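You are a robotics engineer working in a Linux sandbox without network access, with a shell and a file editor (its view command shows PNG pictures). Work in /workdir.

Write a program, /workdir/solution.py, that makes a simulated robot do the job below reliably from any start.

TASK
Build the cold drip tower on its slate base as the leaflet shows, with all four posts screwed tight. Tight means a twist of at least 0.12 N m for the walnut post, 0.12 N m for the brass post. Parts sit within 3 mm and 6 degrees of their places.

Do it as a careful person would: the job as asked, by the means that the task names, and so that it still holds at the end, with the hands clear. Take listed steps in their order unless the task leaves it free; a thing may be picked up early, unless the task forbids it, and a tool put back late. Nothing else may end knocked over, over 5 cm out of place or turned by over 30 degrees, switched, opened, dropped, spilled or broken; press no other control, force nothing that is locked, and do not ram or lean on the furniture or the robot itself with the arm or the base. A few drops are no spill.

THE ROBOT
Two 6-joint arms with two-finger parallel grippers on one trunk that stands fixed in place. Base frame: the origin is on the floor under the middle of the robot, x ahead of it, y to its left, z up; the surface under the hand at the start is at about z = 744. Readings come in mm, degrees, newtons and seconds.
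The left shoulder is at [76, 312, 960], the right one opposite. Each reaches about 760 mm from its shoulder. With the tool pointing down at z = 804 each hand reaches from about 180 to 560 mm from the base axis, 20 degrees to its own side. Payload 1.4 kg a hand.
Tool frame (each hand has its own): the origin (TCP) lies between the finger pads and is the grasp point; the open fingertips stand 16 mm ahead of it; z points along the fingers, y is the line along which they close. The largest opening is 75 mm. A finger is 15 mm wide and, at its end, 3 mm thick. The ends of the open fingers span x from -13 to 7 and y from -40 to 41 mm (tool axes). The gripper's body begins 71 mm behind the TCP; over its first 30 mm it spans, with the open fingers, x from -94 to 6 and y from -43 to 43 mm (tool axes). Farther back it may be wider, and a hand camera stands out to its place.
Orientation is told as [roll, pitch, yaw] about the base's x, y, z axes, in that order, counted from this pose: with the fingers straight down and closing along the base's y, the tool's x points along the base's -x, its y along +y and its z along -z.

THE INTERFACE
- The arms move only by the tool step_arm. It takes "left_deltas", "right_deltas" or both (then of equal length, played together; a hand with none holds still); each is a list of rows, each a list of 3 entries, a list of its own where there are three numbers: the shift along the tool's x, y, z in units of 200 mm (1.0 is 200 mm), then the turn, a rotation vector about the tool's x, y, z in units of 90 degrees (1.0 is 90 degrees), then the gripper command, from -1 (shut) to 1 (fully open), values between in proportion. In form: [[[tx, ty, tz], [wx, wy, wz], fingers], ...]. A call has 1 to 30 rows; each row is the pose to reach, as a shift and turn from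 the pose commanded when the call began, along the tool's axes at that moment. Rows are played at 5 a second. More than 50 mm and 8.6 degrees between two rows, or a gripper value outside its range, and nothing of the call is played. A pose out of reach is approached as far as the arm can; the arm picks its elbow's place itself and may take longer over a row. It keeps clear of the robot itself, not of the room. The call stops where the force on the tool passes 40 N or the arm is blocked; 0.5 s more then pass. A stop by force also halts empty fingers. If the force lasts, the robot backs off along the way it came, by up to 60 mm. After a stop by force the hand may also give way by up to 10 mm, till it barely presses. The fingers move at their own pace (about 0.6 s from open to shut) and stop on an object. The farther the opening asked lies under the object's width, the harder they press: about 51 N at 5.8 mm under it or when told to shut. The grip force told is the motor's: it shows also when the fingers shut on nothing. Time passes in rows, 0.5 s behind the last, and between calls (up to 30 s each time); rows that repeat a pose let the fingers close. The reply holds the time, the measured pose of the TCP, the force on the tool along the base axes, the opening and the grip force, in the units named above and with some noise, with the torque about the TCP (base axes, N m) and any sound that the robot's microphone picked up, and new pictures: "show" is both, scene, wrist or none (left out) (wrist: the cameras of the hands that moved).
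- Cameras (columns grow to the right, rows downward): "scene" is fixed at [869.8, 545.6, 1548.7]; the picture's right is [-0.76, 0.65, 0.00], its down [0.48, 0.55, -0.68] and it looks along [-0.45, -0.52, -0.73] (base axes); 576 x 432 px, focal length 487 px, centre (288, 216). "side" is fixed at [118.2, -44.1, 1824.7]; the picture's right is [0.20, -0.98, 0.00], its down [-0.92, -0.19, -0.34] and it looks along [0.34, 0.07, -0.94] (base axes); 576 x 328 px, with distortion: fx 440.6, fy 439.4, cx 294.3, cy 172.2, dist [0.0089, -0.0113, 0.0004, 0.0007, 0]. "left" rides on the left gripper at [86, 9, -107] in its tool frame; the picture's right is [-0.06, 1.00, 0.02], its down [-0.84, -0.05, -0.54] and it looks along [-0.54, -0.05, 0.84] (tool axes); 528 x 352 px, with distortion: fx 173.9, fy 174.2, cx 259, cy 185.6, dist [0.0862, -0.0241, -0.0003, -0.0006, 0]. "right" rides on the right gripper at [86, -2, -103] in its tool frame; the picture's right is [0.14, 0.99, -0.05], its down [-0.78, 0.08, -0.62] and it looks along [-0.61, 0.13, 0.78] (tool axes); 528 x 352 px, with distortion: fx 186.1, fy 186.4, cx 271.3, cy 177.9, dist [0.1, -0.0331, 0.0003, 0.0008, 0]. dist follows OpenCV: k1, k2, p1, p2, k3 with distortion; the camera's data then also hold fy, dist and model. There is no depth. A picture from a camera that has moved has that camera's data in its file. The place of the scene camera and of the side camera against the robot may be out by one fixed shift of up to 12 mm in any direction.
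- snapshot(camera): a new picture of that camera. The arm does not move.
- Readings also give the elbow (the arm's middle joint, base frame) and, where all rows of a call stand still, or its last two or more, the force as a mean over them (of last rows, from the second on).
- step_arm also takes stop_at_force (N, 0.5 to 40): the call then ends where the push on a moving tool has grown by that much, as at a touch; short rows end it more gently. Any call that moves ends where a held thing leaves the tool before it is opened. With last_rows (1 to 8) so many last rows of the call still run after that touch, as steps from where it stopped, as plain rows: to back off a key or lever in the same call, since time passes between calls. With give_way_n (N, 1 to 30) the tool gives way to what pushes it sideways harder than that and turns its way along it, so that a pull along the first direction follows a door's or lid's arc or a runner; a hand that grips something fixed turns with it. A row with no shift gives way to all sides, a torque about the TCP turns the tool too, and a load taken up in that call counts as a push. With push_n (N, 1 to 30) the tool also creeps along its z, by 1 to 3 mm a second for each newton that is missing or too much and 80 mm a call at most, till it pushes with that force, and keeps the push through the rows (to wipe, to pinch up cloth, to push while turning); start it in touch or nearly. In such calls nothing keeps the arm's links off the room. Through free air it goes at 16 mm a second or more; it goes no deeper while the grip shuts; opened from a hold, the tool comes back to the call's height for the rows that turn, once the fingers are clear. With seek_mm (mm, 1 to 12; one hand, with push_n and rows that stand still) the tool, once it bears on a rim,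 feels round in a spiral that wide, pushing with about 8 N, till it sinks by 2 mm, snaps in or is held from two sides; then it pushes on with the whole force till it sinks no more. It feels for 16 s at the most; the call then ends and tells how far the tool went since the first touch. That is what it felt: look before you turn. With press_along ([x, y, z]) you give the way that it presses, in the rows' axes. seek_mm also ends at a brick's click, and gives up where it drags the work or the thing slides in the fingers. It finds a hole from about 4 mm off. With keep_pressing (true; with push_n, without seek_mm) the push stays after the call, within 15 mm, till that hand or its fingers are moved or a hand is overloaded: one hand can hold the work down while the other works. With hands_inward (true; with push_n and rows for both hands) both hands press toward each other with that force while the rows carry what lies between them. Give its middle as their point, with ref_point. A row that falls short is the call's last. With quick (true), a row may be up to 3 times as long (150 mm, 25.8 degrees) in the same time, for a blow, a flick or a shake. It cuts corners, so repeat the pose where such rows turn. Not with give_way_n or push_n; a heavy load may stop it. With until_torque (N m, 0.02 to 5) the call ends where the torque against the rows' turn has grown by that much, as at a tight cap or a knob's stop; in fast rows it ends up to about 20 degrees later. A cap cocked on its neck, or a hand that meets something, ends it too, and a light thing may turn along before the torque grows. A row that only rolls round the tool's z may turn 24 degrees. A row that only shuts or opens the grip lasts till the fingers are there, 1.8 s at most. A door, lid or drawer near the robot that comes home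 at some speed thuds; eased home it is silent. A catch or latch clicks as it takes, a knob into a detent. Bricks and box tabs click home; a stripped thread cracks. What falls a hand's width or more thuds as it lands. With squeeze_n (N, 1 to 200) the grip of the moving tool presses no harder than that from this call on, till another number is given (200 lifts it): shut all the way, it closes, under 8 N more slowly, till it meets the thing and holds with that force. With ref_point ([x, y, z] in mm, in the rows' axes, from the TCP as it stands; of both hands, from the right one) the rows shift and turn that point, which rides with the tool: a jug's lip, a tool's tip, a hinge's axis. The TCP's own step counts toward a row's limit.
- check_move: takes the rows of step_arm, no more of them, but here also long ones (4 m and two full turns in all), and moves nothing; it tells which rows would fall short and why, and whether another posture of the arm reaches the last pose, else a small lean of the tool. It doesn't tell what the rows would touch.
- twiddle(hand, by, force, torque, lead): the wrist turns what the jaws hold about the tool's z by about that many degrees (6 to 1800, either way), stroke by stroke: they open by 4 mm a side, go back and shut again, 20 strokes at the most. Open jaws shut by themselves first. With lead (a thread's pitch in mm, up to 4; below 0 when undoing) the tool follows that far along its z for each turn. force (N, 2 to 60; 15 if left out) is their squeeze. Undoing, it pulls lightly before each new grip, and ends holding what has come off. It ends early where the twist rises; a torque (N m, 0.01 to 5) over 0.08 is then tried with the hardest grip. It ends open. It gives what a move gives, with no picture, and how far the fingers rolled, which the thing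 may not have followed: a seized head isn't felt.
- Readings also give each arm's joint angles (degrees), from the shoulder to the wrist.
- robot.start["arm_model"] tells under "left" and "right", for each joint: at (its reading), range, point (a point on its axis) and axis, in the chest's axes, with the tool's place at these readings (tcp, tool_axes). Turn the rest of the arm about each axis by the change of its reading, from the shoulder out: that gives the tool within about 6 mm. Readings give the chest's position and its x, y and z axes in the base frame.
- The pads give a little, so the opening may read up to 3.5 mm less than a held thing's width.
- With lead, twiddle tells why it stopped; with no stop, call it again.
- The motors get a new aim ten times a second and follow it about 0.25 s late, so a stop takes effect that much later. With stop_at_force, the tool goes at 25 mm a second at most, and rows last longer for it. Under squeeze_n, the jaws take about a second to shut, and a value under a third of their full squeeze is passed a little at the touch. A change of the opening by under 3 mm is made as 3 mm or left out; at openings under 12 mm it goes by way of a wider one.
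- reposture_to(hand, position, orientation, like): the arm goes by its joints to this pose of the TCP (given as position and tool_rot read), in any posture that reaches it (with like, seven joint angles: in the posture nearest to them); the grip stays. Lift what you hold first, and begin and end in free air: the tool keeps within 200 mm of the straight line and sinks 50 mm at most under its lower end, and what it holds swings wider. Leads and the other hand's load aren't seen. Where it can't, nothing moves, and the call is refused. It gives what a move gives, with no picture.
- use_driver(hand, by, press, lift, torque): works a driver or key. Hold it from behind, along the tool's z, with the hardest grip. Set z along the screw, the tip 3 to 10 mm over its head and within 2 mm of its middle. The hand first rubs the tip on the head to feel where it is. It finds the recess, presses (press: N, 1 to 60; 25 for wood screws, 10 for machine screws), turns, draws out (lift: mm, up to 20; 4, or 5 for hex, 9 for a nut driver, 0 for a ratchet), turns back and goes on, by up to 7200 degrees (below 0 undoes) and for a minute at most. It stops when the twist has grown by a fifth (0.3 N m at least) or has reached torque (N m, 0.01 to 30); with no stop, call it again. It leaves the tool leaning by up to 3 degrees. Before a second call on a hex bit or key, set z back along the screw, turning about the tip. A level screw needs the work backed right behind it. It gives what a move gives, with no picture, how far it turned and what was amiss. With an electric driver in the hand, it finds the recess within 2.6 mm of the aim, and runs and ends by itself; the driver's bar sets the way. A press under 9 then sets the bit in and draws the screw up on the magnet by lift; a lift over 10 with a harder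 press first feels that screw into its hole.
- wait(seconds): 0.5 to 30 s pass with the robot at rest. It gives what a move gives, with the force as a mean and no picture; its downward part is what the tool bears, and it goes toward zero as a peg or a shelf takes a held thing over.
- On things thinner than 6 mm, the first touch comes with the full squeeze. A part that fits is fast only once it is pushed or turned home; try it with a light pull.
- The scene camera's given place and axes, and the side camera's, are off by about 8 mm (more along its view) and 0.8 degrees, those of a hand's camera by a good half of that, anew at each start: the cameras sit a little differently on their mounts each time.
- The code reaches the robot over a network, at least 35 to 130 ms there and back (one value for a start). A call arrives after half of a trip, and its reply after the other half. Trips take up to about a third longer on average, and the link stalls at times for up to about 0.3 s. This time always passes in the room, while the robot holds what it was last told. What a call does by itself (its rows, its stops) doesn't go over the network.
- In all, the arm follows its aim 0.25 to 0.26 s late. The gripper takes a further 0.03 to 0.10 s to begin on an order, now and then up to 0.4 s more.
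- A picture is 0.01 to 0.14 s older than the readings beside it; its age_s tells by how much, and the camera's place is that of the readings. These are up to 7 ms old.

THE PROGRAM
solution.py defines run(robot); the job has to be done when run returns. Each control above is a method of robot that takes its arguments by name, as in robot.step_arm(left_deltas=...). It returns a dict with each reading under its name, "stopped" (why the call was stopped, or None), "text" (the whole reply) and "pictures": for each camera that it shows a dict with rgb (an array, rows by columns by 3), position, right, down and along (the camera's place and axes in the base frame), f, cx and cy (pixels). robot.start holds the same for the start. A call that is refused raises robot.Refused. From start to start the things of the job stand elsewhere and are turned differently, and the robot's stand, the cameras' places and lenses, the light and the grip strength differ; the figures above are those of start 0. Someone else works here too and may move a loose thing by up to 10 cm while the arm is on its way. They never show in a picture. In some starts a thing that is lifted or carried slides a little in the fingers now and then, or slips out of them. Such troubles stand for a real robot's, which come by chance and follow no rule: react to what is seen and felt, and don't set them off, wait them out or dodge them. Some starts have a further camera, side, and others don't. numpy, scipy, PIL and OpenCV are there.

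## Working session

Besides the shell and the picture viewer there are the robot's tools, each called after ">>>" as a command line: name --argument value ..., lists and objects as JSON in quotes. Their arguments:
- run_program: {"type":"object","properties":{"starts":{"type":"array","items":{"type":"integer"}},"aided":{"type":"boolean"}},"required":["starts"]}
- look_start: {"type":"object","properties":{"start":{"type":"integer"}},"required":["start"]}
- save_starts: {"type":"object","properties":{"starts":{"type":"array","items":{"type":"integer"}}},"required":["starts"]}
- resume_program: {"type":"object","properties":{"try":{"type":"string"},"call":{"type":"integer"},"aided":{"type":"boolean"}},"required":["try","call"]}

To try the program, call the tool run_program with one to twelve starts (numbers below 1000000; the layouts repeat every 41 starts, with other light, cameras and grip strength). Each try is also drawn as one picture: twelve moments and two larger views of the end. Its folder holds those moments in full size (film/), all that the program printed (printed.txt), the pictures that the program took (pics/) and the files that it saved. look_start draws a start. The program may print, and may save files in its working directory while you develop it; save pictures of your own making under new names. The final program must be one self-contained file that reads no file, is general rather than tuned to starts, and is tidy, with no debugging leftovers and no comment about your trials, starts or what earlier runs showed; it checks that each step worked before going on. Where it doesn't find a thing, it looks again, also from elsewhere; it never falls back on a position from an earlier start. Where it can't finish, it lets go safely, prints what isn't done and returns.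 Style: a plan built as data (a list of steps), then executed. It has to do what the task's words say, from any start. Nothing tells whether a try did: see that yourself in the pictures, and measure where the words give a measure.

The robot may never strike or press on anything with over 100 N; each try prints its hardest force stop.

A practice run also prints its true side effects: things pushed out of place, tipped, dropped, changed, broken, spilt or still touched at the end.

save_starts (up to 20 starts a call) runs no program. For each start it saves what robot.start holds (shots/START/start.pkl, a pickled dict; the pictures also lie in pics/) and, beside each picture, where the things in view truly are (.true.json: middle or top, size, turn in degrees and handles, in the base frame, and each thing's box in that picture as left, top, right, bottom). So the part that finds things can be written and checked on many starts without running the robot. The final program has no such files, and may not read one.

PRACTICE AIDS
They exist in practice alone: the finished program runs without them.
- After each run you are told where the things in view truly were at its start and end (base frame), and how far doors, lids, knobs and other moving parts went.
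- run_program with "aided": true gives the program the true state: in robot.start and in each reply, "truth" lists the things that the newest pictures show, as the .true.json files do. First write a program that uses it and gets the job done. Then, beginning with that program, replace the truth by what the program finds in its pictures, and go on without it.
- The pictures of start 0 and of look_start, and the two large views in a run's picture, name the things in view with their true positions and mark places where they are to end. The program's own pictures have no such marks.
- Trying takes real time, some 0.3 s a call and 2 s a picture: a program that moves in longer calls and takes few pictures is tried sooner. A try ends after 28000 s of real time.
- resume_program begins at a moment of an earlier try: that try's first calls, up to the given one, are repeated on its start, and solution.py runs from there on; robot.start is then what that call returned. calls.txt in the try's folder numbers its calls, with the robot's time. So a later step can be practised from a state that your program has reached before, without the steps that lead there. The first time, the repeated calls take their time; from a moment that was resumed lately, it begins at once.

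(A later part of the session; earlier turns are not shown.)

View /workdir/tmp/a.png

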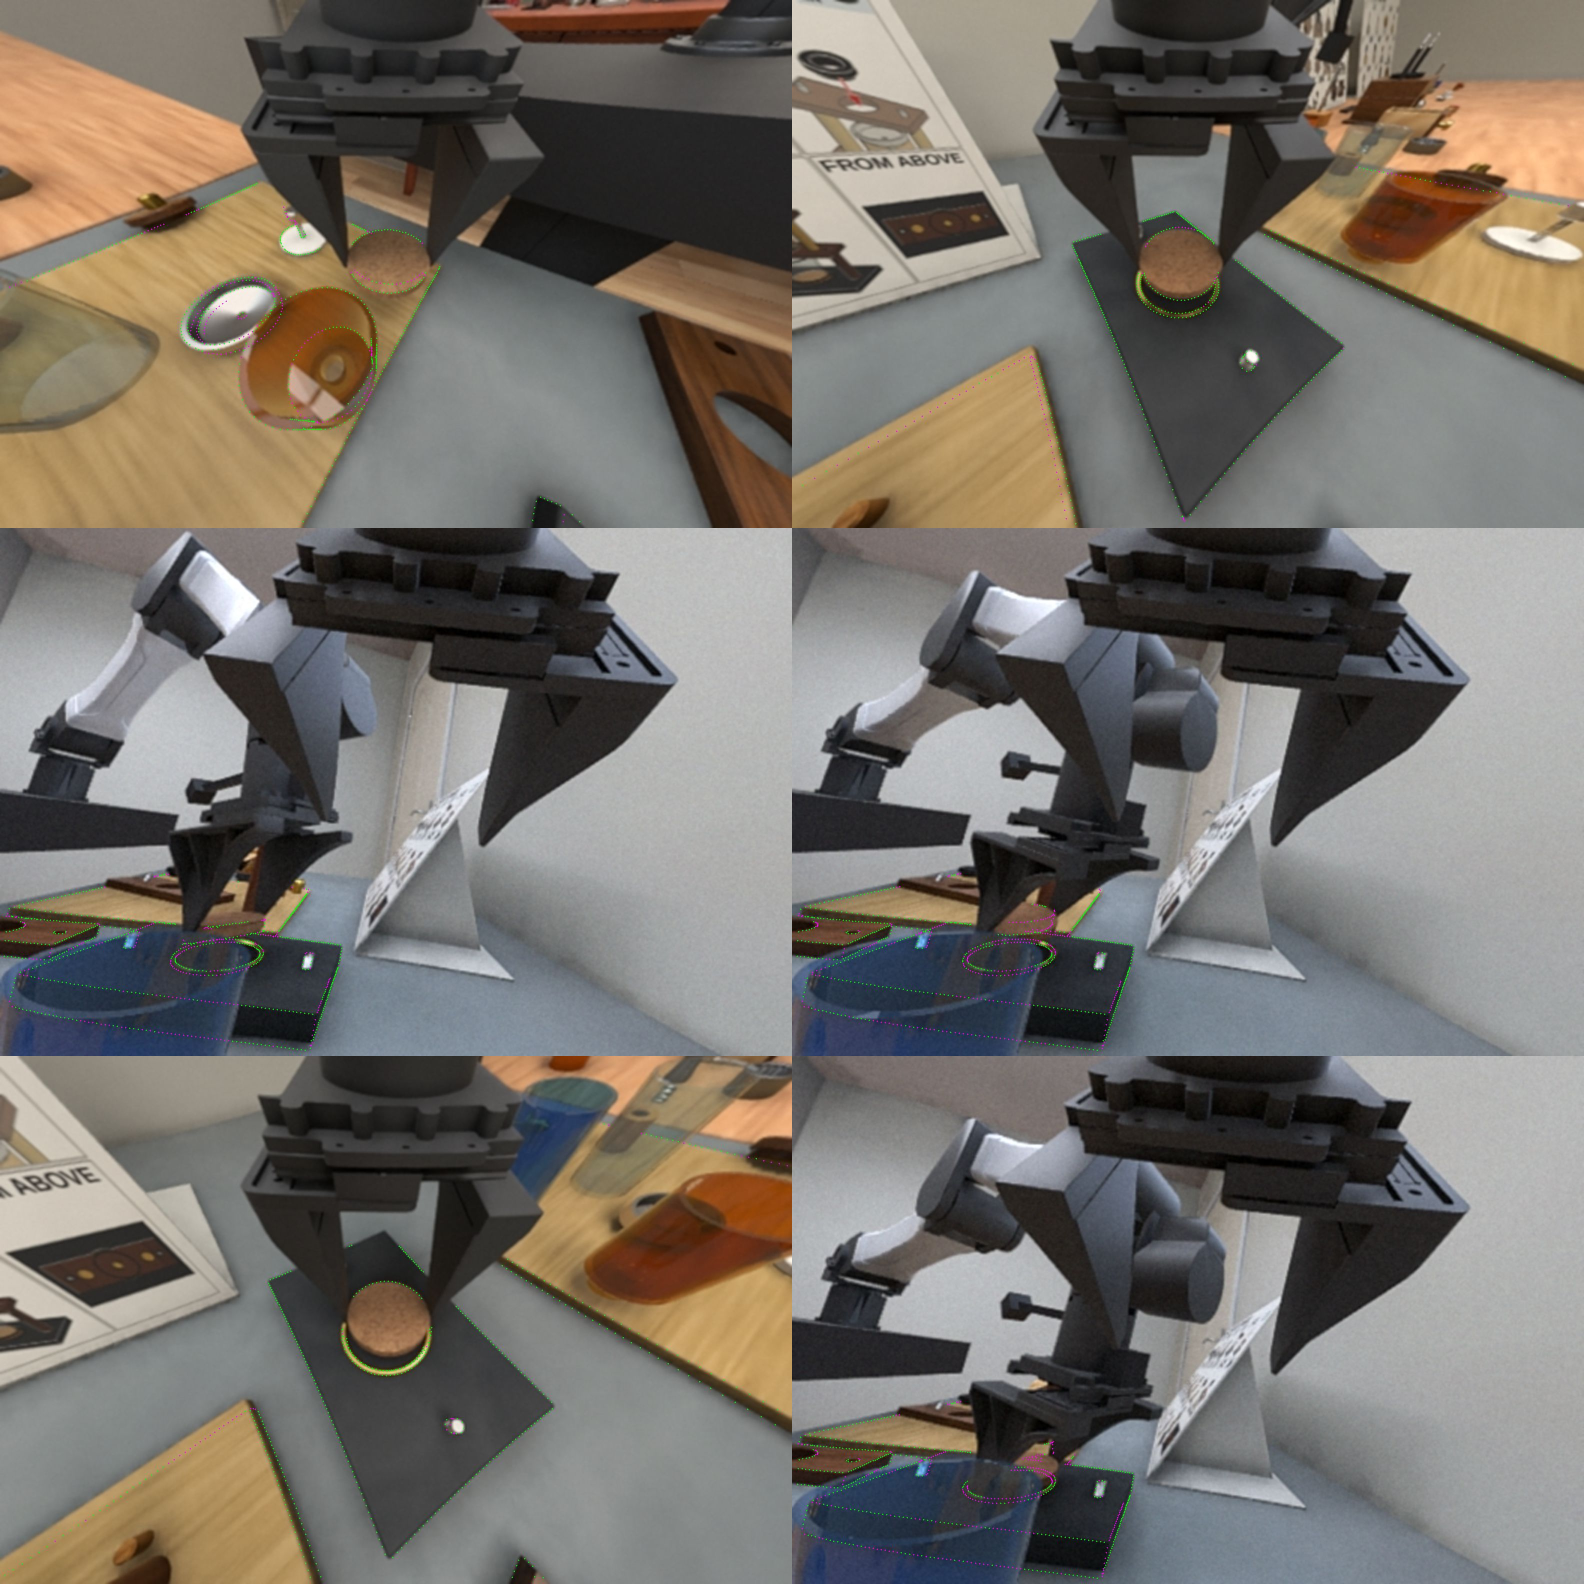

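```bash
cd /workdir && cat src/c_vision.py
```

```text
# ---------------------------------------------------------------- pictures

ROBOT_SOLIDS = np.array([block((-160, -430, 790), (160, 430, 860)), block((-100, -110, 0), (100, 110, 790)),
                         block((-60, -60, 0), (60, 60, 1800))]
                        + [prism(0, *profile) @ inverse(stand) for stand in STANDS.values()
                           for profile in (((56, -100), (66, 30)), ((66, 30), (36, 130)))])
ROBOT_SHADE = ROBOT_SOLIDS[:3] - (0, 0, 0, 8)


@dataclass
class Posture:
    """An arm's readings, and what turns them into true joint angles."""
    joints: np.ndarray
    opening: float
    terms: np.ndarray
    slack: np.ndarray


def error_terms(joints, command):
    """What each joint's error is made of: an offset, sag and play under its load, backlash and a gain."""
    load = gravity_torques(joints)
    terms = [np.ones(6), load, np.tanh(load / 0.05), np.tanh((command - joints) / 0.4), joints / 100]
    return np.hstack([np.diag(term) for term in terms])


def posture_of(hand, reply, command):
    joints = read_joints(hand, reply)
    return Posture(joints, reply[hand + "_gripper_width"], error_terms(joints, command), np.zeros(6))


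TERM_SPREAD = np.array([[0.6, 0.9, 1.0, 3.0, 2.0, 2.5], [0.01, 0.07, 0.13, 0.45, 0.6, 0.5],
                        [0.01, 0.1, 0.1, 0.2, 0.2, 0.1], [0.2, 0.05, 0.05, 0.1, 0.15, 0.2], [0.4] * 6]).ravel()
USUAL_ERRORS = np.r_[np.zeros(24), 0.2, 0.3, 0.3, 0.3, 0, 0]
MOUNT_SPREAD = np.array([2.7, 2.7, 5.3, 0.3, 0.3, 0.3])
STAND_SPREAD = np.array([12.0, 3.5, 4.5, 0.25, 0.4, 0.1])
STAND_PITCH = -0.75
QUIRK_SPREAD = np.array([0.16, 0.22, 0.22, 0.3, 0.3, 0.3])
SLACK_SPREAD = np.array([0.05, 0.04, 0.04, 0.07, 0.07, 0.08])


class View:
    """A picture from a hand camera, with the postures of both arms at that time."""

    def __init__(self, hand, picture, postures):
        self.hand, self.postures, self.posture = hand, postures, postures[hand]
        self.rgb = np.asarray(picture["rgb"], np.uint8)
        self.smooth = cv2.GaussianBlur(self.rgb.astype(np.float32), (0, 0), 0.6)
        self.size = np.array(self.rgb.shape[1::-1])
        self.focus = np.array([picture["f"], picture.get("fy", picture["f"])])
        self.centre = np.array([picture["cx"], picture["cy"]]) - 0.5
        self.lens = np.array(picture.get("dist", np.zeros(5)), float)
        r2 = np.linspace(0, 3, 100) ** 2
        rising = 1 + 3 * self.lens[0] * r2 + 5 * self.lens[1] * r2 ** 2 > 0.5
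        self.field = r2[np.cumprod(rising) > 0][-1]
        self.pose = np.eye(4)
        self.free = np.ones(self.rgb.shape[:2], np.uint8)

    @property
    def eye(self):
        return self.pose[:3, 3]

    def project(self, points):
        """Pixels of the points, and whether they fall inside the picture."""
        local = (points - self.eye) @ self.pose[:3, :3]
        depth = np.maximum(local[..., 2], 1e-3)
        x, y = local[..., 0] / depth, local[..., 1] / depth
        r2 = x * x + y * y
        ahead = r2 < self.field
        r2 = np.minimum(r2, self.field)
        k1, k2, p1, p2 = self.lens[:4]
        gain = 1 + r2 * (k1 + k2 * r2) + 2 * (p1 * y + p2 * x) * ahead
        pixels = np.stack([x * gain + p2 * r2, y * gain + p1 * r2], axis=-1) * self.focus + self.centre
        return pixels, ahead & np.all((pixels > 2) & (pixels < self.size - 3), axis=-1)

    def rays(self, pixels):
        """Directions of the pixels in the camera's frame."""
        flat = ((pixels - self.centre) / self.focus).reshape(-1, 1, 2)
        flat = cv2.undistortPointsIter(flat, np.eye(3), self.lens, None, None, (3, 30, 1e-7))
        return unit(np.c_[flat[:, 0], np.ones(len(flat))])

    def lookup(self, image, pixels):
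        index = np.clip(np.rint(pixels), 0, self.size - 1).astype(int)
        return image[index[..., 1], index[..., 0]]

    def sees(self, points):
        pixels, inside = self.project(points)
        return pixels, inside & (self.lookup(self.free, pixels) > 0)

    def colours(self, pixels):
        spots = pixels.reshape(len(pixels), -1, 2).astype(np.float32)
        found = cv2.remap(self.smooth, spots, None, cv2.INTER_CUBIC, borderMode=cv2.BORDER_REPLICATE)
        return found.reshape(pixels.shape[:-1] + (3,))

    def mask_gripper(self, tool, margin):
        self.free[:] = 1
        for corners in gripper_hulls(self.posture.opening):
            pixels = np.clip(self.project(placed(tool, corners))[0], -3000, 3000)
            cv2.fillConvexPoly(self.free, cv2.convexHull(np.rint(pixels).astype(np.int32)), 0)
        self.free = cv2.erode(self.free, np.ones((2 * margin + 1,) * 2, np.uint8))

    def trace(self, samples):
        """Edge samples in the picture: pixels, outward normals, length per mm, and trust."""
        points = samples[..., 0, :]
        pixels = self.project(points)[0]
        along, first, second = ((self.project(points + 0.1 * samples[..., k, :])[0] - pixels) * 10
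                                for k in (1, 2, 3))
        normals = unit(along)[..., ::-1] * (1, -1)
        first, second = np.sum(first * normals, axis=-1), np.sum(second * normals, axis=-1)
        normals *= np.where(first + second > 0, -1, 1)[..., None]
        border = first * second > 0
        narrow = np.minimum(np.abs(first), np.abs(second))
        broad = np.maximum(np.abs(first), np.abs(second))
        trust = np.where(border, np.clip(broad / 4, 0.2, 1), 0.6 * np.clip(narrow - 3, 0, 1))
        return pixels, normals, norm(along), trust, border


def agreement(offsets, strengths, moved, width):
    """How well each of the edges found agrees with an outline that is moved by so many pixels."""
    return strengths * np.exp(-0.5 * ((offsets - moved[..., None]) / width) ** 2)


class Sighting:
    """The edges that a view shows near the expected outline of one thing."""

    PEAKS = 4
    NOISE = 0.55

    def __init__(self, view, samples, spacing, origin, links, covariance, least_reach):
        pixels, normals, stretch, trust, border = view.trace(samples)
        keep = trust > 0.1
        self.pixels, self.normals, self.points = pixels[keep], normals[keep], samples[keep, 0]
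        self.border = border[keep]
        self.trust = (trust * np.minimum(stretch * spacing / 2.5, 1))[keep]
        gradient = np.stack([np.sum((view.project(self.points + 0.1 * axis)[0] - self.pixels) * self.normals, axis=1)
                             for axis in np.eye(3)], axis=1) * 10
        arms = self.points - origin
        self.slopes = np.c_[gradient, np.cross(arms, gradient) * RAD, np.sum(arms * gradient, axis=1) / 100,
                            self.normals, self.border]
        self.view, self.links = view, links
        own = self.slopes[:, :7]
        doubt = np.sqrt(np.sum(own @ (links @ covariance @ links.T) * own, axis=1))
        self.doubt = max(np.percentile(doubt, 80) if keep.any() else 0, least_reach)
        self.moved = np.zeros(len(own))
        self.looseness = 0.2 + 0.3 * min(self.doubt, 3)
        self.support = 0.0

    def search(self):
        """Find the strongest edges across the outline."""
        reach = min(np.ceil(2.5 * self.doubt + 2), 14)
        steps = np.arange(-reach - 1, reach + 1.1, 0.5)
        sideways = self.normals[:, ::-1] * (1, -1)
        grid = (self.pixels[:, None, None] + self.normals[:, None, None] * steps[:, None, None]
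                + sideways[:, None, None] * np.array([-1.2, 0, 1.2])[:, None])
        strip = self.view.colours(grid)
        line = strip.mean(axis=2)
        rise = norm(line[:, 2:] - line[:, :-2])
        slant = norm(strip[:, 1:-1, 2] - strip[:, 1:-1, 0]) / 2.4
        before, here, after = rise[:, :-2], rise[:, 1:-1], rise[:, 2:]
        strength = here ** 2 / (here ** 2 + 16) / (1 + (2.2 * slant[:, 1:-1] / (here + 1)) ** 4)
        strength *= here / (cv2.dilate(rise, np.ones((1, 13), np.uint8))[:, 1:-1] + 1e-6)
        strength *= (here > before) & (here >= after)
        place = steps[2:-2] + 0.25 * (after - before) / np.maximum(2 * here - before - after, 1e-6)
        best = np.argsort(-strength, axis=1)[:, :self.PEAKS]
        self.strengths = np.take_along_axis(strength, best, axis=1)
        self.offsets = np.clip(np.take_along_axis(place, best, axis=1), -20, 20)

    def _matches(self, moved, width):
        return agreement(self.offsets, self.strengths, moved, width)

    def equations(self, width):
        """Normal equations for the state, with this picture's own small shift and blur taken out."""
        matches = self._matches(self.moved, width)
        total = matches.sum(axis=1) + 1e-9
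        aims = np.sum(matches * self.offsets, axis=1) / total
        weighted = self.slopes.T * (self.trust * total / (total + 0.15) / self.NOISE ** 2)
        matrix, vector = weighted @ self.slopes, weighted @ aims
        own = matrix[7:, 7:] + np.diag(np.array([self.looseness, self.looseness, 0.15]) ** -2)
        self.own = np.linalg.solve(own, np.c_[matrix[7:, :7], vector[7:]])
        reduced = np.c_[matrix[:7, :7], vector[:7]] - matrix[:7, 7:] @ self.own
        return reduced[:, :7], reduced[:, 7]

    def follow(self, step):
        """Move the outline by a step of the state; in its support, edges of a rare direction count for more."""
        change = self.links @ step
        own = self.own[:, 7] - self.own[:, :7] @ change
        self.moved = self.slopes @ np.r_[change, own]
        self.looseness = np.sqrt(0.12 ** 2 + 0.35 * own[:2] @ own[:2])
        matches = self._matches(self.slopes[:, :7] @ change, 0.9).max(axis=1)
        weights = self.trust * np.where(self.border, 1, 0.4)
        weights /= np.sum(self.normals @ (self.normals.T * weights @ self.normals) * self.normals, axis=1) / weights.sum() + 0.2
        self.support = np.minimum(1.5 * matches, 1) @ weights / weights.sum()


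# ------------------------------------------------------------- world model

HELD_DRIFT = np.array([0.4, 0.25, 0.4, 0.2, 0.4, 0.2])
LOOSE_DRIFT = np.array([0.5, 0.5, 0.02, 0.005, 0.005, 0.3])


@dataclass(eq=False)
class Thing:
    """A part; its pose is in the frame of the hand that holds it, or of the thing it is built on.

    It has a seat while it is not yet known to sit there; once built in, it keeps within its play about its home.
    """
    shape: Shape
    pose: np.ndarray
    slot: slice
    holder: str = None
    parent: "Thing" = None
    seat: "Seat" = None
    home: np.ndarray = None
    play: np.ndarray = None


@dataclass
class Seat:
    """Where a part is to stand: a pose on each of its supports.

    The part enters its fit at the height `entry` over that place, is free of
    everything at `clear`, and may be let go at `drop` when it is within `leeway` of the middle.
    Into a snug seat it has to be pushed, and it cannot be drawn out of that again.
    """
    supports: list
    pose: np.ndarray
    entry: float = 0.0
    clear: float = 0.0
    drop: float = 0.0
    snug: bool = False
    leeway: float = 6.0


class World:
    """One joint estimate of the arms' errors, the cameras' mounts, the parts' scale and poses.

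    What the error terms leave unexplained is an arm's quirk, which holds only near the posture of its last picture.
    """

    SCALE = 0

    def __init__(self, start):
        self.scale = 1.0
        self.base = self.top = self.bare = self.foreign = self.clutter = self.pegs = None
        self.things, self.phantoms = [], []
        self.greys = {}
        self.covariance = np.array([[2.5 ** 2]])
        self.errors, self.stands, self.mounts = {}, {}, {}
        self.quirks, self.anchors = dict.fromkeys(SIDE, np.zeros(6)), dict.fromkeys(SIDE, JOINT_LOW)
        self.error_slots, self.quirk_slots, self.stand_slots, self.mount_slots = {}, {}, {}, {}
        for hand in SIDE:
            picture = start["pictures"][hand]
            camera = shift(picture["position"])
            axes = np.transpose([picture["right"], picture["down"], picture["along"]])
            camera[:3, :3] = Rotation.from_matrix(axes).as_matrix()
            self.mounts[hand] = inverse(read_pose(hand, start)) @ camera
            self.errors[hand] = USUAL_ERRORS
            self.stands[hand] = STANDS[hand] @ turn(EY, STAND_PITCH)
            self.error_slots[hand] = self._new_slot(TERM_SPREAD)
            self.quirk_slots[hand] = self._new_slot(QUIRK_SPREAD)
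            self.stand_slots[hand] = self._new_slot(STAND_SPREAD)
            self.mount_slots[hand] = self._new_slot(MOUNT_SPREAD, attitude_of(self.mounts[hand]))

    @property
    def table(self):
        return self.base.pose[2, 3]

    def _new_slot(self, spread, axes=np.eye(4)):
        slot = slice(len(self.covariance), len(self.covariance) + len(spread))
        self.covariance = np.pad(self.covariance, (0, len(spread)))
        self.loosen(slot, spread, axes)
        return slot

    def loosen(self, slot, spread, axes=np.eye(4)):
        """Add doubt to a slot; for a pose, along and about the axes of a frame set off from its origin."""
        turning = np.eye(len(spread))
        if len(spread) == 6:
            turning = twist_transfer(axes[:3, 3], np.zeros(3)) @ np.kron(np.eye(2), axes[:3, :3])
        self.covariance[slot, slot] += turning @ np.diag(np.square(spread)) @ turning.T

    def add(self, shape, pose, spread):
        self.things.append(Thing(shape, pose, self._new_slot(spread)))
        return self.things[-1]

    def reset(self, thing, pose, spread, axes=np.eye(4), holder=None, parent=None):
        thing.pose, thing.holder, thing.parent, thing.seat = pose, holder, parent, None
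        thing.home, thing.play = pose, np.array(spread)
        self.covariance[thing.slot] = 0
        self.covariance[:, thing.slot] = 0
        self.loosen(thing.slot, spread, axes)

    def familiarity(self, hand, joints):
        return np.exp(-(norm(joints - self.anchors[hand]) / 35) ** 2)

    def _fade(self, slot, kept, spread):
        self.covariance[slot] *= kept
        self.covariance[:, slot] *= kept
        self.loosen(slot, np.sqrt(1 - kept ** 2) * spread)

    def drift(self, things, postures):
        """Allow for what may have changed since the last pictures."""
        for hand, posture in postures.items():
            kept = 0.995 * self.familiarity(hand, posture.joints)
            self.quirks[hand], self.anchors[hand] = kept * self.quirks[hand], posture.joints
            self._fade(self.quirk_slots[hand], kept, QUIRK_SPREAD)
            self.loosen(self.error_slots[hand], 0.01 * TERM_SPREAD)
        for thing in things:
            if thing.parent and not thing.seat:
                offset = np.clip(twist_between(thing.home, thing.pose), -thing.play * (2, 2, 0, 2, 2, 2), 2 * thing.play)
                thing.pose = twisted(thing.home, 0.96 * offset)
                self._fade(thing.slot, 0.96, thing.play)
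            else:
                self.loosen(thing.slot, HELD_DRIFT if thing.holder else LOOSE_DRIFT)

    def offsets(self, hand, joints, terms):
        """How much the true joint angles exceed these readings."""
        return terms @ self.errors[hand] + self.familiarity(hand, joints) * self.quirks[hand]
< truncated lines 317-330 >
...lder])
        return self.pose_of(thing.parent, postures) if thing.parent else np.eye(4)

    def pose_of(self, thing, postures=None):
        return self.carrier(thing, postures) @ thing.pose

    def goal(self, seat):
        """The pose of a seat; between two supports it lies along their line."""
        poses = [self.pose_of(support) @ seat.pose for support in seat.supports]
        if len(poses) == 1:
            return aligned(poses[0], rotated(aligned(self.pose_of(seat.supports[0]), EZ), seat.pose[:3, 2]))
        return shift(np.mean(poses, axis=0)[:3, 3]) @ turn(EZ, heading((poses[0] - poses[1])[:3, 3]))

    def solids(self, shape, pose):
        return shape.solids * (1, 1, 1, self.scale) @ inverse(pose)

    def aim(self, view, margin=2):
        """Set the view's camera pose and gripper mask from the present estimate."""
        tool = self.tool(view.hand, view.posture)
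        view.pose = tool @ self.mounts[view.hand]
        view.mask_gripper(tool, margin)

    def outline(self, shape, poses, eye, stride):
        """Edge samples of a shape at each pose, in the base frame."""
        eyes = np.einsum("nij,ni->nj", poses[:, :3, :3], eye - poses[:, :3, 3]) / self.scale
        samples, seen = shape.outline(eyes, stride)
        samples = rotated(poses[:, None], samples) * self.scale
        samples[:, :, 0] += poses[:, None, :3, 3]
        return samples, seen

    def behind_other_arm(self, view, points):
        hand = OTHER[view.hand]
        posture = view.postures[hand]
        balls = arm_balls(self.frames(hand, posture), hand_balls(posture.opening, self.mounts[hand]))
        centres, spots = balls[:, :3] - view.eye, points - view.eye
        along = unit(spots) @ centres.T
        crossed = norm(centres) ** 2 - along ** 2 < (balls[:, 3] + 3) ** 2
        return np.any(crossed & (along > 0) & (along < norm(spots)[..., None] + 3), axis=-1)


class Adjustment:
    """Least-squares update of the world model from a set of views."""

    DRAWS = np.r_[np.zeros((1, 6)), np.random.default_rng(0).normal(size=(600, 6))]

    def __init__(self, world, views):
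        self.world, self.views = world, views
        postures = {id(p): (hand, p) for view in views for hand, p in view.postures.items()
                    if hand == view.hand or any(t.holder == hand for t in world.things)}.values()
        self.postures = [posture for _, posture in postures]
        self.known = len(world.covariance)
        self.covariance = np.pad(world.covariance, (0, 6 * len(postures)))
        self.covariance[self.known:, self.known:] = np.diag(np.ravel(
            [SLACK_SPREAD ** 2 + (1 - world.familiarity(hand, p.joints) ** 2) * QUIRK_SPREAD ** 2 for hand, p in postures]))
        self.prior = self.information = np.linalg.inv(self.covariance)
        self.gone = np.concatenate([np.zeros(self.known)] + [p.slack for p in self.postures])
        self.before = [(world, name, copy(getattr(world, name)))
                       for name in ("scale", "errors", "quirks", "stands", "mounts", "covariance")]
        self.before += [(t, "pose", t.pose) for t in world.things] + [(p, "slack", p.slack) for p in self.postures]

    def undo(self):
        for owner, name, value in self.before:
            setattr(owner, name, copy(value))

    def _slack_slot(self, posture):
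        first = self.known + 6 * [id(p) for p in self.postures].index(id(posture))
        return slice(first, first + 6)

    def tool_links(self, hand, posture):
        """How the tool twists about the base's origin as the state changes."""
        frames = self.world.frames(hand, posture)
        slope = twist_transfer(frames[6, :3, 3], np.zeros(3)) @ jacobian(frames)
        links = self.rider_links(np.eye(4), self.world.stands[hand], self.world.stand_slots[hand])
        links[:, self.world.error_slots[hand]] = slope @ posture.terms
        links[:, self.world.quirk_slots[hand]] = slope * self.world.familiarity(hand, posture.joints)
        links[:, self._slack_slot(posture)] = slope
        return links

    def rider_links(self, tool, pose, slot):
        """The same for something whose pose is kept in the tool's frame."""
        links = np.zeros((6, len(self.gone)))
        links[:, slot] = twist_transfer((tool @ pose)[:3, 3], np.zeros(3)) @ np.kron(np.eye(2), tool[:3, :3])
        return links

    def thing_links(self, thing, postures):
        links = self.rider_links(self.world.carrier(thing, postures), thing.pose, thing.slot)
        if thing.holder:
            return links + self.tool_links(thing.holder, postures[thing.holder])
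        return links + self.thing_links(thing.parent, postures) if thing.parent else links

    def mount_links(self, view):
        world = self.world
        return self.rider_links(world.tool(view.hand, view.posture), world.mounts[view.hand],
                                world.mount_slots[view.hand])

    def solve(self, terms):
        """The step of the state that best meets the (links, matrix, vector) terms."""
        matrix, vector = self.prior.copy(), -self.prior @ self.gone
        for links, own_matrix, own_vector in terms:
            used = np.flatnonzero(links.any(axis=0))
            links = links[:, used]
            matrix[np.ix_(used, used)] += links.T @ own_matrix @ links
            vector[used] += links.T @ own_vector
        self.information = matrix
        return np.linalg.solve(matrix, vector)

    def apply(self, step):
        world = self.world
        self.gone += step
        world.scale *= 1 + step[world.SCALE] / 100
        for hand in SIDE:
            world.errors[hand] = world.errors[hand] + step[world.error_slots[hand]]
            world.quirks[hand] = world.quirks[hand] + step[world.quirk_slots[hand]]
            world.stands[hand] = twisted(world.stands[hand], step[world.stand_slots[hand]])
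            world.mounts[hand] = twisted(world.mounts[hand], step[world.mount_slots[hand]])
        for thing in world.things:
            thing.pose = twisted(thing.pose, step[thing.slot])
        for posture in self.postures:
            posture.slack = posture.slack + step[self._slack_slot(posture)]
        self.covariance = np.linalg.inv(self.information)
        known = self.covariance[:self.known, :self.known]
        world.covariance = (known + known.T) / 2
        for view in self.views:
            world.aim(view)

    def _sighting(self, view, samples, spacing, origin, links, scaled, least_reach):
        links = np.r_[twist_transfer(np.zeros(3), origin) @ links, np.zeros((1, len(self.gone)))]
        links[6, self.world.SCALE] = scaled
        sighting = Sighting(view, samples, spacing, origin, links, self.covariance, least_reach)
        if sighting.trust.sum() < 3:
            return None
        sighting.search()
        return sighting

    def _finger_sightings(self, view, least_reach):
        tool = self.world.tool(view.hand, view.posture)
        samples = rotated(tool, finger_edges(view.posture.opening))
        samples[:, 0] += tool[:3, 3]
        samples = samples[view.project(samples[:, 0])[1]]
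        yield None, self._sighting(view, samples, EDGE_STEP, tool[:3, 3], -self.mount_links(view), 0, least_reach)

    def _thing_sightings(self, view, things, least_reach):
        world = self.world
        camera_links = self.tool_links(view.hand, view.posture) + self.mount_links(view)
        poses = {thing: world.pose_of(thing, view.postures) for thing in world.things}
        middles = {t: placed(poses[t], EZ * t.shape.height / 2) - view.eye for t in world.things}
        sizes = {t: np.arcsin(min(1, 1.1 * np.hypot(t.shape.radius, t.shape.height / 2) / norm(middles[t])))
                 for t in world.things}
        for thing in things:
            pose, distance = poses[thing], norm(middles[thing])
            if distance > 3.4 * view.focus[0] + 100 or middles[thing] @ view.pose[:3, 2] < -thing.shape.radius / 2:
                continue
            stride = max(1, int(2.0 * distance / view.focus[0] / EDGE_STEP))
            samples, seen = world.outline(thing.shape, pose[None], view.eye, stride)
            samples = samples[seen & view.sees(samples[:, :, 0])[1]]
            if len(samples) < 4:
                continue
            blockers = [world.solids(t.shape, poses[t]) for t in world.things
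                        if t is not thing and not t.shape.clear
                        and unit(middles[t]) @ unit(middles[thing]) > np.cos(sizes[t] + sizes[thing])]
            samples = samples[~hidden(np.concatenate(blockers + [ROBOT_SHADE]), samples[:, 0], view.eye, 0.8)
                              & ~world.behind_other_arm(view, samples[:, 0])]
            links = self.thing_links(thing, view.postures) - camera_links
            yield thing, self._sighting(view, samples, EDGE_STEP * stride, pose[:3, 3], links, 1, least_reach)

    def _guess(self, sightings):
        """Move outlines together to the best of many states that are drawn from the present doubt."""
        if all(sighting.doubt < 0.7 for sighting in sightings):
            return
        slopes, trust, offsets, strengths = map(np.concatenate, zip(
            *[(s.slopes[:, :7] @ s.links, s.trust, s.offsets, s.strengths) for s in sightings]))
        used = np.flatnonzero(slopes.any(axis=0))
        motions = slopes[:, used] @ np.linalg.cholesky(self.covariance[np.ix_(used, used)] + 1e-7 * np.eye(len(used)))
        powers, modes = np.linalg.eigh(motions.T * trust @ motions / trust.sum())
        motions, sizes = motions @ modes[:, -6:], np.sqrt(np.maximum(powers[-6:], 1e-6))
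        chosen = np.searchsorted(np.cumsum(trust), np.linspace(0.005, 0.995, 100) * trust.sum())
        best = np.zeros((1, 6))
        for pixels, count, width in ((6, 600, 1.2), (1.0, 40, 0.9), (0.4, 30, 0.7)):
            spread = np.minimum(1.4 * sizes ** 2 / (sizes ** 2 + 0.2), pixels / sizes)
            draws = (best[:, None] + spread * self.DRAWS[:count]).reshape(-1, 6)
            fit = agreement(offsets[chosen], strengths[chosen], draws @ motions[chosen].T, width).max(axis=-1).mean(axis=-1)
            best = draws[np.argsort(0.006 * norm(draws) ** 2 - fit)[:8]]
        for sighting, moved in zip(sightings, np.split(motions @ best[0], np.cumsum([len(s.trust) for s in sightings]))):
            sighting.moved = moved

    def fit_edges(self, things, steady=(), fingers=False, rounds=2):
        """Fit the outlines of the things, the steady ones as one scene; returns the sightings of each."""
        found = []
        for view in self.views:
            self.world.aim(view)
        for count in range(rounds):
            least_reach = 0.3 if count else 0.6
            found = [pair for view in self.views for pair in self._thing_sightings(view, things, least_reach)]
            if fingers:
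                found += [pair for view in self.views for pair in self._finger_sightings(view, least_reach)]
            found = [(thing, sighting) for thing, sighting in found if sighting]
            for group in ([[s for thing, s in found if thing in steady and s.view is view] for view in self.views]
                          + [[s] for thing, s in found if thing not in steady]):
                self._guess(group)
            for width in (1.0, 0.7, 0.6) if count else (1.4, 1.2, 1.0, 0.8, 0.7):
                step = self.solve((s.links, *s.equations(width)) for _, s in found)
                for _, sighting in found:
                    sighting.follow(step)
            self.apply(step)
        return {thing: [s for t, s in found if t is thing] for thing in things + [None]}

    def fit_features(self, matches):
        """Make matched picture features agree with the cameras' poses."""
        for width in (0.08, 0.05, 0.03, 0.015, 0.008, 0.005, 0.003, 0.003):
            links = {view: twist_transfer(np.zeros(3), view.eye)
                     @ (self.tool_links(view.hand, view.posture) + self.mount_links(view)) for view in self.views}
            terms = []
            for first, second, a, b in matches:
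                a, b, line = rotated(first.pose, a), rotated(second.pose, b), first.eye - second.eye
                normal = np.cross(a, b)
                turn_a, turn_b = np.cross(a, np.cross(b, line)), np.cross(b, np.cross(line, a))
                size = np.hypot(norm(turn_a), norm(turn_b))
                miss = normal @ line / size
                normal -= np.outer(normal @ unit(line), unit(line))
                slopes = np.c_[normal, turn_a * RAD, -normal, turn_b * RAD] / size[:, None]
                weighted = slopes.T / (1 + (miss / width) ** 2) ** 2 / max(width, 0.012) ** 2
                terms.append((np.r_[links[first], links[second]], weighted @ slopes, -weighted @ miss))
            self.apply(self.solve(terms))


def match_features(world, views):
    """Pairs of views with the rays of the features that both show."""
    detector = cv2.SIFT_create(900, contrastThreshold=0.012, enable_precise_upscale=True)
    features = {}
    for view in views:
        world.aim(view, margin=8)
        keys, codes = detector.detectAndCompute(cv2.cvtColor(view.rgb, cv2.COLOR_RGB2GRAY), view.free)
        if len(keys) > 10:
            rays = view.rays(np.array([key.pt for key in keys]))
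            spots = placed(view.pose, rays * 2000)
            keep = view.project(spots)[1] & ~world.behind_other_arm(view, spots)
            if keep.sum() > 10:
                features[view] = rays[keep], np.sqrt(codes / codes.sum(axis=1, keepdims=True))[keep]
    matches = []
    for first, second in combinations(features, 2):
        likeness = features[first][1] @ features[second][1].T
        partner = likeness.argmax(axis=1)
        gaps = 1 + np.partition(-likeness, 1, axis=1)[:, :2]
        good = (gaps[:, 0] < 0.6 * gaps[:, 1]) & (likeness.argmax(axis=0)[partner] == np.arange(len(partner)))
        if good.sum() >= 10 and norm(first.eye - second.eye) > 30:
            matches.append((first, second, features[first][0][good], features[second][0][partner[good]]))
    return matches


def fit_mount(world, views):
    """Locate a camera on its hand by the fingers, which stand still while the background blurs."""
    view = copy(views[0])
    view.smooth = np.mean([other.smooth for other in views], axis=0)
    view.pose = world.mounts[view.hand]
    samples = finger_edges(view.posture.opening)
    across = 1.5 * view.trace(samples)[1]
    span = np.arange(-10, 11)
    shifts = rotated(view.pose, list(product(span, span, 2 * span)))
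    pixels, inside = view.project(samples[:, 0] - shifts[:, None])
    rise = np.log((view.colours(pixels + across).sum(axis=-1) + 60) / (view.colours(pixels - across).sum(axis=-1) + 60))
    adjustment = Adjustment(world, [view])
    step = np.zeros(len(adjustment.gone))
    step[world.mount_slots[view.hand]][:3] = shifts[np.argmax(np.sum(rise * inside, axis=1))]
    adjustment.apply(step)
    return adjustment.fit_edges([], fingers=True, rounds=4)[None][0].support
```

```bash
cd /workdir && sed -n '/^def seat_on_supports/,$p' src/d_finding.py; cat dev/cache.py dev/t55.py; ls dev; ls tmp | head -50
```

```text
def seat_on_supports(world, things):
    """Tell the model that the parts which seem to stand or lie flat on the table or a board do so."""
    adjustment, terms = Adjustment(world, []), []
    for thing in things:
        under = [t for t in world.things if t.shape is BOARD and t is not thing
                 and np.abs(placed(inverse(t.pose), thing.pose[:3, 3]))[:2].max() < BOARD.box[0] * world.scale]
        support, rise = (under[0], BOARD.height * world.scale) if under else (world.base, 0)
        shape, axis, lying = thing.shape, thing.pose[:3, 2], is_lying(thing.pose)
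        lever = lying * world.scale * (axis * shape.height / 2 - EZ * shape.radius)
        miss = np.r_[support.pose[2, 3] + rise - thing.pose[2, 3] - lever[2], np.cross(axis, EZ)[:2] / RAD]
        if abs(miss[0]) < 4 + 2 * lying and (lying or lean(thing.pose) * RAD * shape.radius < 2.5):
            links = np.zeros((3, len(adjustment.gone)))
            links[:, thing.slot] = twist_transfer(np.zeros(3), lever)[2:5]
            links[0, support.slot.start + 2] = -1
            weights = np.diag(np.array((1, np.inf, np.inf) if lying else (0.7, 0.1, 0.1)) ** -2)
            terms.append((links, weights, weights @ miss))
    adjustment.apply(adjustment.solve(terms))


def find_parts(finder, shapes, where=None):
    """Add those of the shapes to the world that the views show, the plainest first; near one place, only plain ones."""
    world, things, shapes = finder.world, [], sorted(shapes, key=lambda s: (s is SERVER, -s.radius * s.height))
    for least_score in (SURE_SCORE, LEAST_SCORE) if where is None else (SURE_SCORE,):
        for shape in list(shapes):
            pose = finder.find(shape, least_score, where)
            if pose is not None:
                things.append(world.add(shape, pose, FOUND_SPREAD))
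                shapes.remove(shape)
    Adjustment(world, finder.views).fit_edges(things)
    seat_on_supports(world, things)


def find_base_again(finder):
    """Locate the base after it has been shifted, with all that stands on it."""
    world, old = finder.world, finder.world.base.pose
    score, pose = (finder.search(BASE, np.eye(4), [world.table], [], old[:3, 3]) + [(0, None)])[0]
    if score < LEAST_SCORE:
        raise Failed("the slate base was not found")
    turned = (heading(pose[:, 0]) - heading(old[:, 0]) + 90) % 180 - 90
    world.base.pose = twisted(old, np.r_[(pose - old)[:2, 3], 0, 0, 0, turned])
    world.loosen(world.base.slot, 6 * LOOSE_DRIFT)
    Adjustment(world, finder.views).fit_edges([world.base], rounds=3)


def shown_shares(sightings, leniency=0.15):
    """For each thing that the views should show, how much of its expected outline they do show.

    The share exceeds that in the worst view by no more than the leniency.
    """
    shares = {}
    for thing, found in sightings.items():
        weights, supports = np.array([s.trust.sum() for s in found]), np.array([s.support for s in found])
        if weights.sum() > 6:
            shares[thing] = np.min(supports[weights > 12] + leniency, initial=weights @ supports / weights.sum())
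    return shares


def tell_ends(world, views, thing):
    """Turn a lying thing end for end if the views show it better that way."""
    fits = []
    for pose in (thing.pose, thing.pose @ shift(EZ * thing.shape.height * world.scale) @ turn(EX, 180)):
        earlier = Adjustment(world, views)
        world.reset(thing, pose, FOUND_SPREAD)
        fits.append((shown_shares(Adjustment(world, views).fit_edges([thing], rounds=3), 1).get(thing, 0), thing.pose))
        earlier.undo()
    world.reset(thing, max(fits, key=lambda fit: fit[0])[1], FOUND_SPREAD)
    Adjustment(world, views).fit_edges([thing])
    seat_on_supports(world, [thing])


def unsettle(world, views, thing):
    """Allow that a thing has slid in the fingers or in its seat, or has been pushed along the table."""
    if thing.holder or thing.seat:
        axes = shift(-thing.pose[:3, 3]) if thing.holder else np.eye(4)
        spread = np.array((6, 0.5, 6, 1, 10, 1) if thing.holder else (4, 4, 6, 6, 6, 2))
        Finder(world, views).grope(thing, spread, axes)
        world.loosen(thing.slot, spread / 3, axes)
    else:
        world.loosen((world.base if thing.parent else thing).slot, 7 * LOOSE_DRIFT)


def track(world, views, things, wanted, least_share):
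    """Fit the things to the views; returns the shown shares.

    Where wanted things are missed, the fit is tried with more doubt about the arms, then about those things.
    """
    world.drift(things, views[0].postures)
    steady = [t for t in things if not t.holder and not t.seat]
    adjustment = Adjustment(world, views)
    first = shown_shares(adjustment.fit_edges(things, steady))
    missed = [t for t in wanted if first.get(t, 1) < least_share + (0.25 if t.holder else 0.1)]
    if not missed:
        return first
    for doubt, moved in ((2.5, []), (0.5, missed)):
        adjustment.undo()
        for slot in world.quirk_slots.values():
            world.loosen(slot, doubt * QUIRK_SPREAD)
        for thing in moved:
            unsettle(world, views, thing)
        shares = shown_shares(Adjustment(world, views).fit_edges(things, [t for t in steady if t not in moved], rounds=3))
        if sum(shares.get(t, 0) - max(first[t] + 0.08, least_share + (0.1 if t.holder else 0)) for t in missed) > 0:
            return shares
    adjustment.undo()
    Adjustment(world, views).fit_edges([t for t in things if first.get(t, 1) >= least_share], steady)
    return first


def find_clutter(world, points):
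    """Those feature points that crowd above the table and belong to no part, such as the leaflet's."""
    points = points[(points[:, 2] > world.table + 25) & (points[:, 0] > 200)]
    for thing in world.things:
        points = points[thing.shape.distance(placed(inverse(thing.pose), points) / world.scale) > 30]
    points = np.unique(np.rint(points / 8), axis=0) * 8
    return cKDTree(points[cKDTree(points).query_ball_point(points, 30, return_length=True) > 8])


def survey(world, views, shapes):
    """Calibrate arms and cameras on the first views, and find everything on the table."""
    for hand in SIDE:
        fit_mount(world, [view for view in views if view.hand == hand])
    matches = match_features(world, views)
    Adjustment(world, views).fit_features(matches)
    points = triangulate(matches)
    rough_height = np.percentile(points[(np.abs(points[:, :2] - (400, 0)) < (200, 420)).all(axis=1), 2], 20)
    for hand in SIDE:
        world.greys[hand] = table_grey([view for view in views if view.hand == hand], rough_height - BOARD.height)
    finder = Finder(world, views)
    find_base(finder, rough_height)
    find_parts(finder, [BOARD, BOARD])
    finder.map_table()
    find_parts(finder, shapes + [HOLDER])
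    world.pegs = np.array([t.pose[:2, 3] for t in world.things if t.shape in (WALNUT_POST, BRASS_POST, FINIAL)])
    world.clutter = find_clutter(world, points)
"""cache.py RUN n... : states before these tracks"""
from est import *
R=Rep(sys.argv[1]); N=[int(a) for a in sys.argv[2:]]; now=[0]
ns=iter([n for name,n,a in R.ev if name=='track'])
import est
old=est.track
def tr(*a):
    n=next(ns)
    if n in N: dump(a,f'/workdir/tmp/k{sys.argv[1].split("start")[1]}_{n}.pkl')
    return old(*a)
est.track=tr
for _ in R.play(max(N)+.5): pass
"""t55.py shape half zoom key... : state and zoomed overlay"""
from ck import *
ims=[]; H=int(sys.argv[2]); Z=int(sys.argv[3])
exec(os.environ.get('X',''))
for k in sys.argv[4:]:
    a=undump(f'/workdir/tmp/k{k}.pkl'); w,V=a[:2]; r=track(*a)
    print(k,round(w.scale,3),' '.join(f'{nm(t)[:9]}{twist_between(t.home,t.pose)[:3].round(1)}{r.get(t,0):.2f}' for t in w.things if t.parent and t.shape in (LONG_DECK,RING,AMBER_GLASS,SPREADER,FILTER,BLUE_GLASS)))
    t=([t for t in a[3]+a[2] if t.shape.name==sys.argv[1]])[0]
    for v in V:
        c=v.project(placed(w.pose_of(t,v.postures),EZ*t.shape.height/2))[0].round()
        im=cv2.resize(cv2.getRectSubPix(v.rgb,(2*H+1,2*H+1),tuple(map(float,c))),None,fx=Z,fy=Z,interpolation=cv2.INTER_CUBIC)
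        for u in set(a[3]+[t]):
            for s in LAST['S'].get(u,[]):
                if s.view is v:
                    for p,q in zip(s.pixels+s.normals*s.moved[:,None],s._matches(s.moved,.8).max(1)):
                        cv2.circle(im,tuple(np.rint((p-c+H+.5)*Z-.5).astype(int).tolist()),1,((0,255,0) if u is t else (0,255,255)) if q>.3 else (255,0,255),-1)
        im=im[::-1,::-1].copy(); cv2.putText(im,f'{k}{v.hand[0]}',(3,14),0,.5,(255,0,0)); ims.append(im)
grid(ims,3,'/workdir/tmp/a.png')
a3.py
boxpnp.py
build.py
cache.py
cachef.py
calls.py
ck.py
crop.py
dlib.py
e1.py
e2.py
e3.py
e4.py
e5.py
est.py
evt.py
fake.py
fitfinger.py
fitk.py
lg.sh
lim.py
mont.py
off.py
plot.py
rec.py
rect.py
sba.py
sol.py
st.sh
sub.py
t1.py
t10.py
t11.py
t12.py
t13.py
t14.py
t15.py
t16.py
t17.py
t18.py
t19.py
t2.py
t20.py
t21.py
t22.py
t23.py
t24.py
t25.py
t26.py
t27.py
t28.py
t29.py
t3.py
t30.py
t31.py
t32.py
t33.py
t34.py
t35.py
t36.py
t37.py
t38.py
t39.py
t4.py
t40.py
t41.py
t42.py
t43.py
t44.py
t45.py
t46.py
t47.py
t48.py
t5.py
t50.py
t51.py
t52.py
t53.py
t54.py
t55.py
t56.py
t57.py
t58.py
t59.py
t6.py
t60.py
t61.py
t62.py
t63.py
t64.py
t65.py
t66.py
t67.py
t68.py
t69.py
t7.py
t70.py
t71.py
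t72.py
t73.py
t74.py
t75.py
t76.py
t77.py
t8.py
t9.py
tq.py
tr.py
tru.py
view.py
x1.py
x2.py
x3.py
x4.py
x5.py
xlib.py
a.png
b.png
cam016_start52.pkl
cam016_start69.pkl
cam016_start81.pkl
droop.pkl
e52.txt
e69.txt
e81.txt
f010_start41.pkl
f010_start43.pkl
f010_start47.pkl
f010_start49.pkl
f010_start52.pkl
f010_start56.pkl
f010_start58.pkl
f010_start69.pkl
f010_start72.pkl
f010_start74.pkl
f010_start76.pkl
f010_start81.pkl
fin164_1879.pkl
fin164_1884.pkl
fin164_1889.pkl
fin164_1900.pkl
fin164_1905.pkl
fin164_1909.pkl
fin164_1913.pkl
fin164_1917.pkl
fin164_1921.pkl
fin164_1927.pkl
fin164_1934.pkl
fin164_1941.pkl
fin164_1946.pkl
g124_0.pkl
g127_0.pkl
g128_0.pkl
g128_1813.pkl
g129_0.pkl
g131_0.pkl
g131_1537.pkl
g131_1676.pkl
g131_2253.pkl
g134_0.pkl
g134_2035.pkl
g134_643.pkl
g139_0.pkl
g139_1510.pkl
g147_0.pkl
g147_2849.pkl
```

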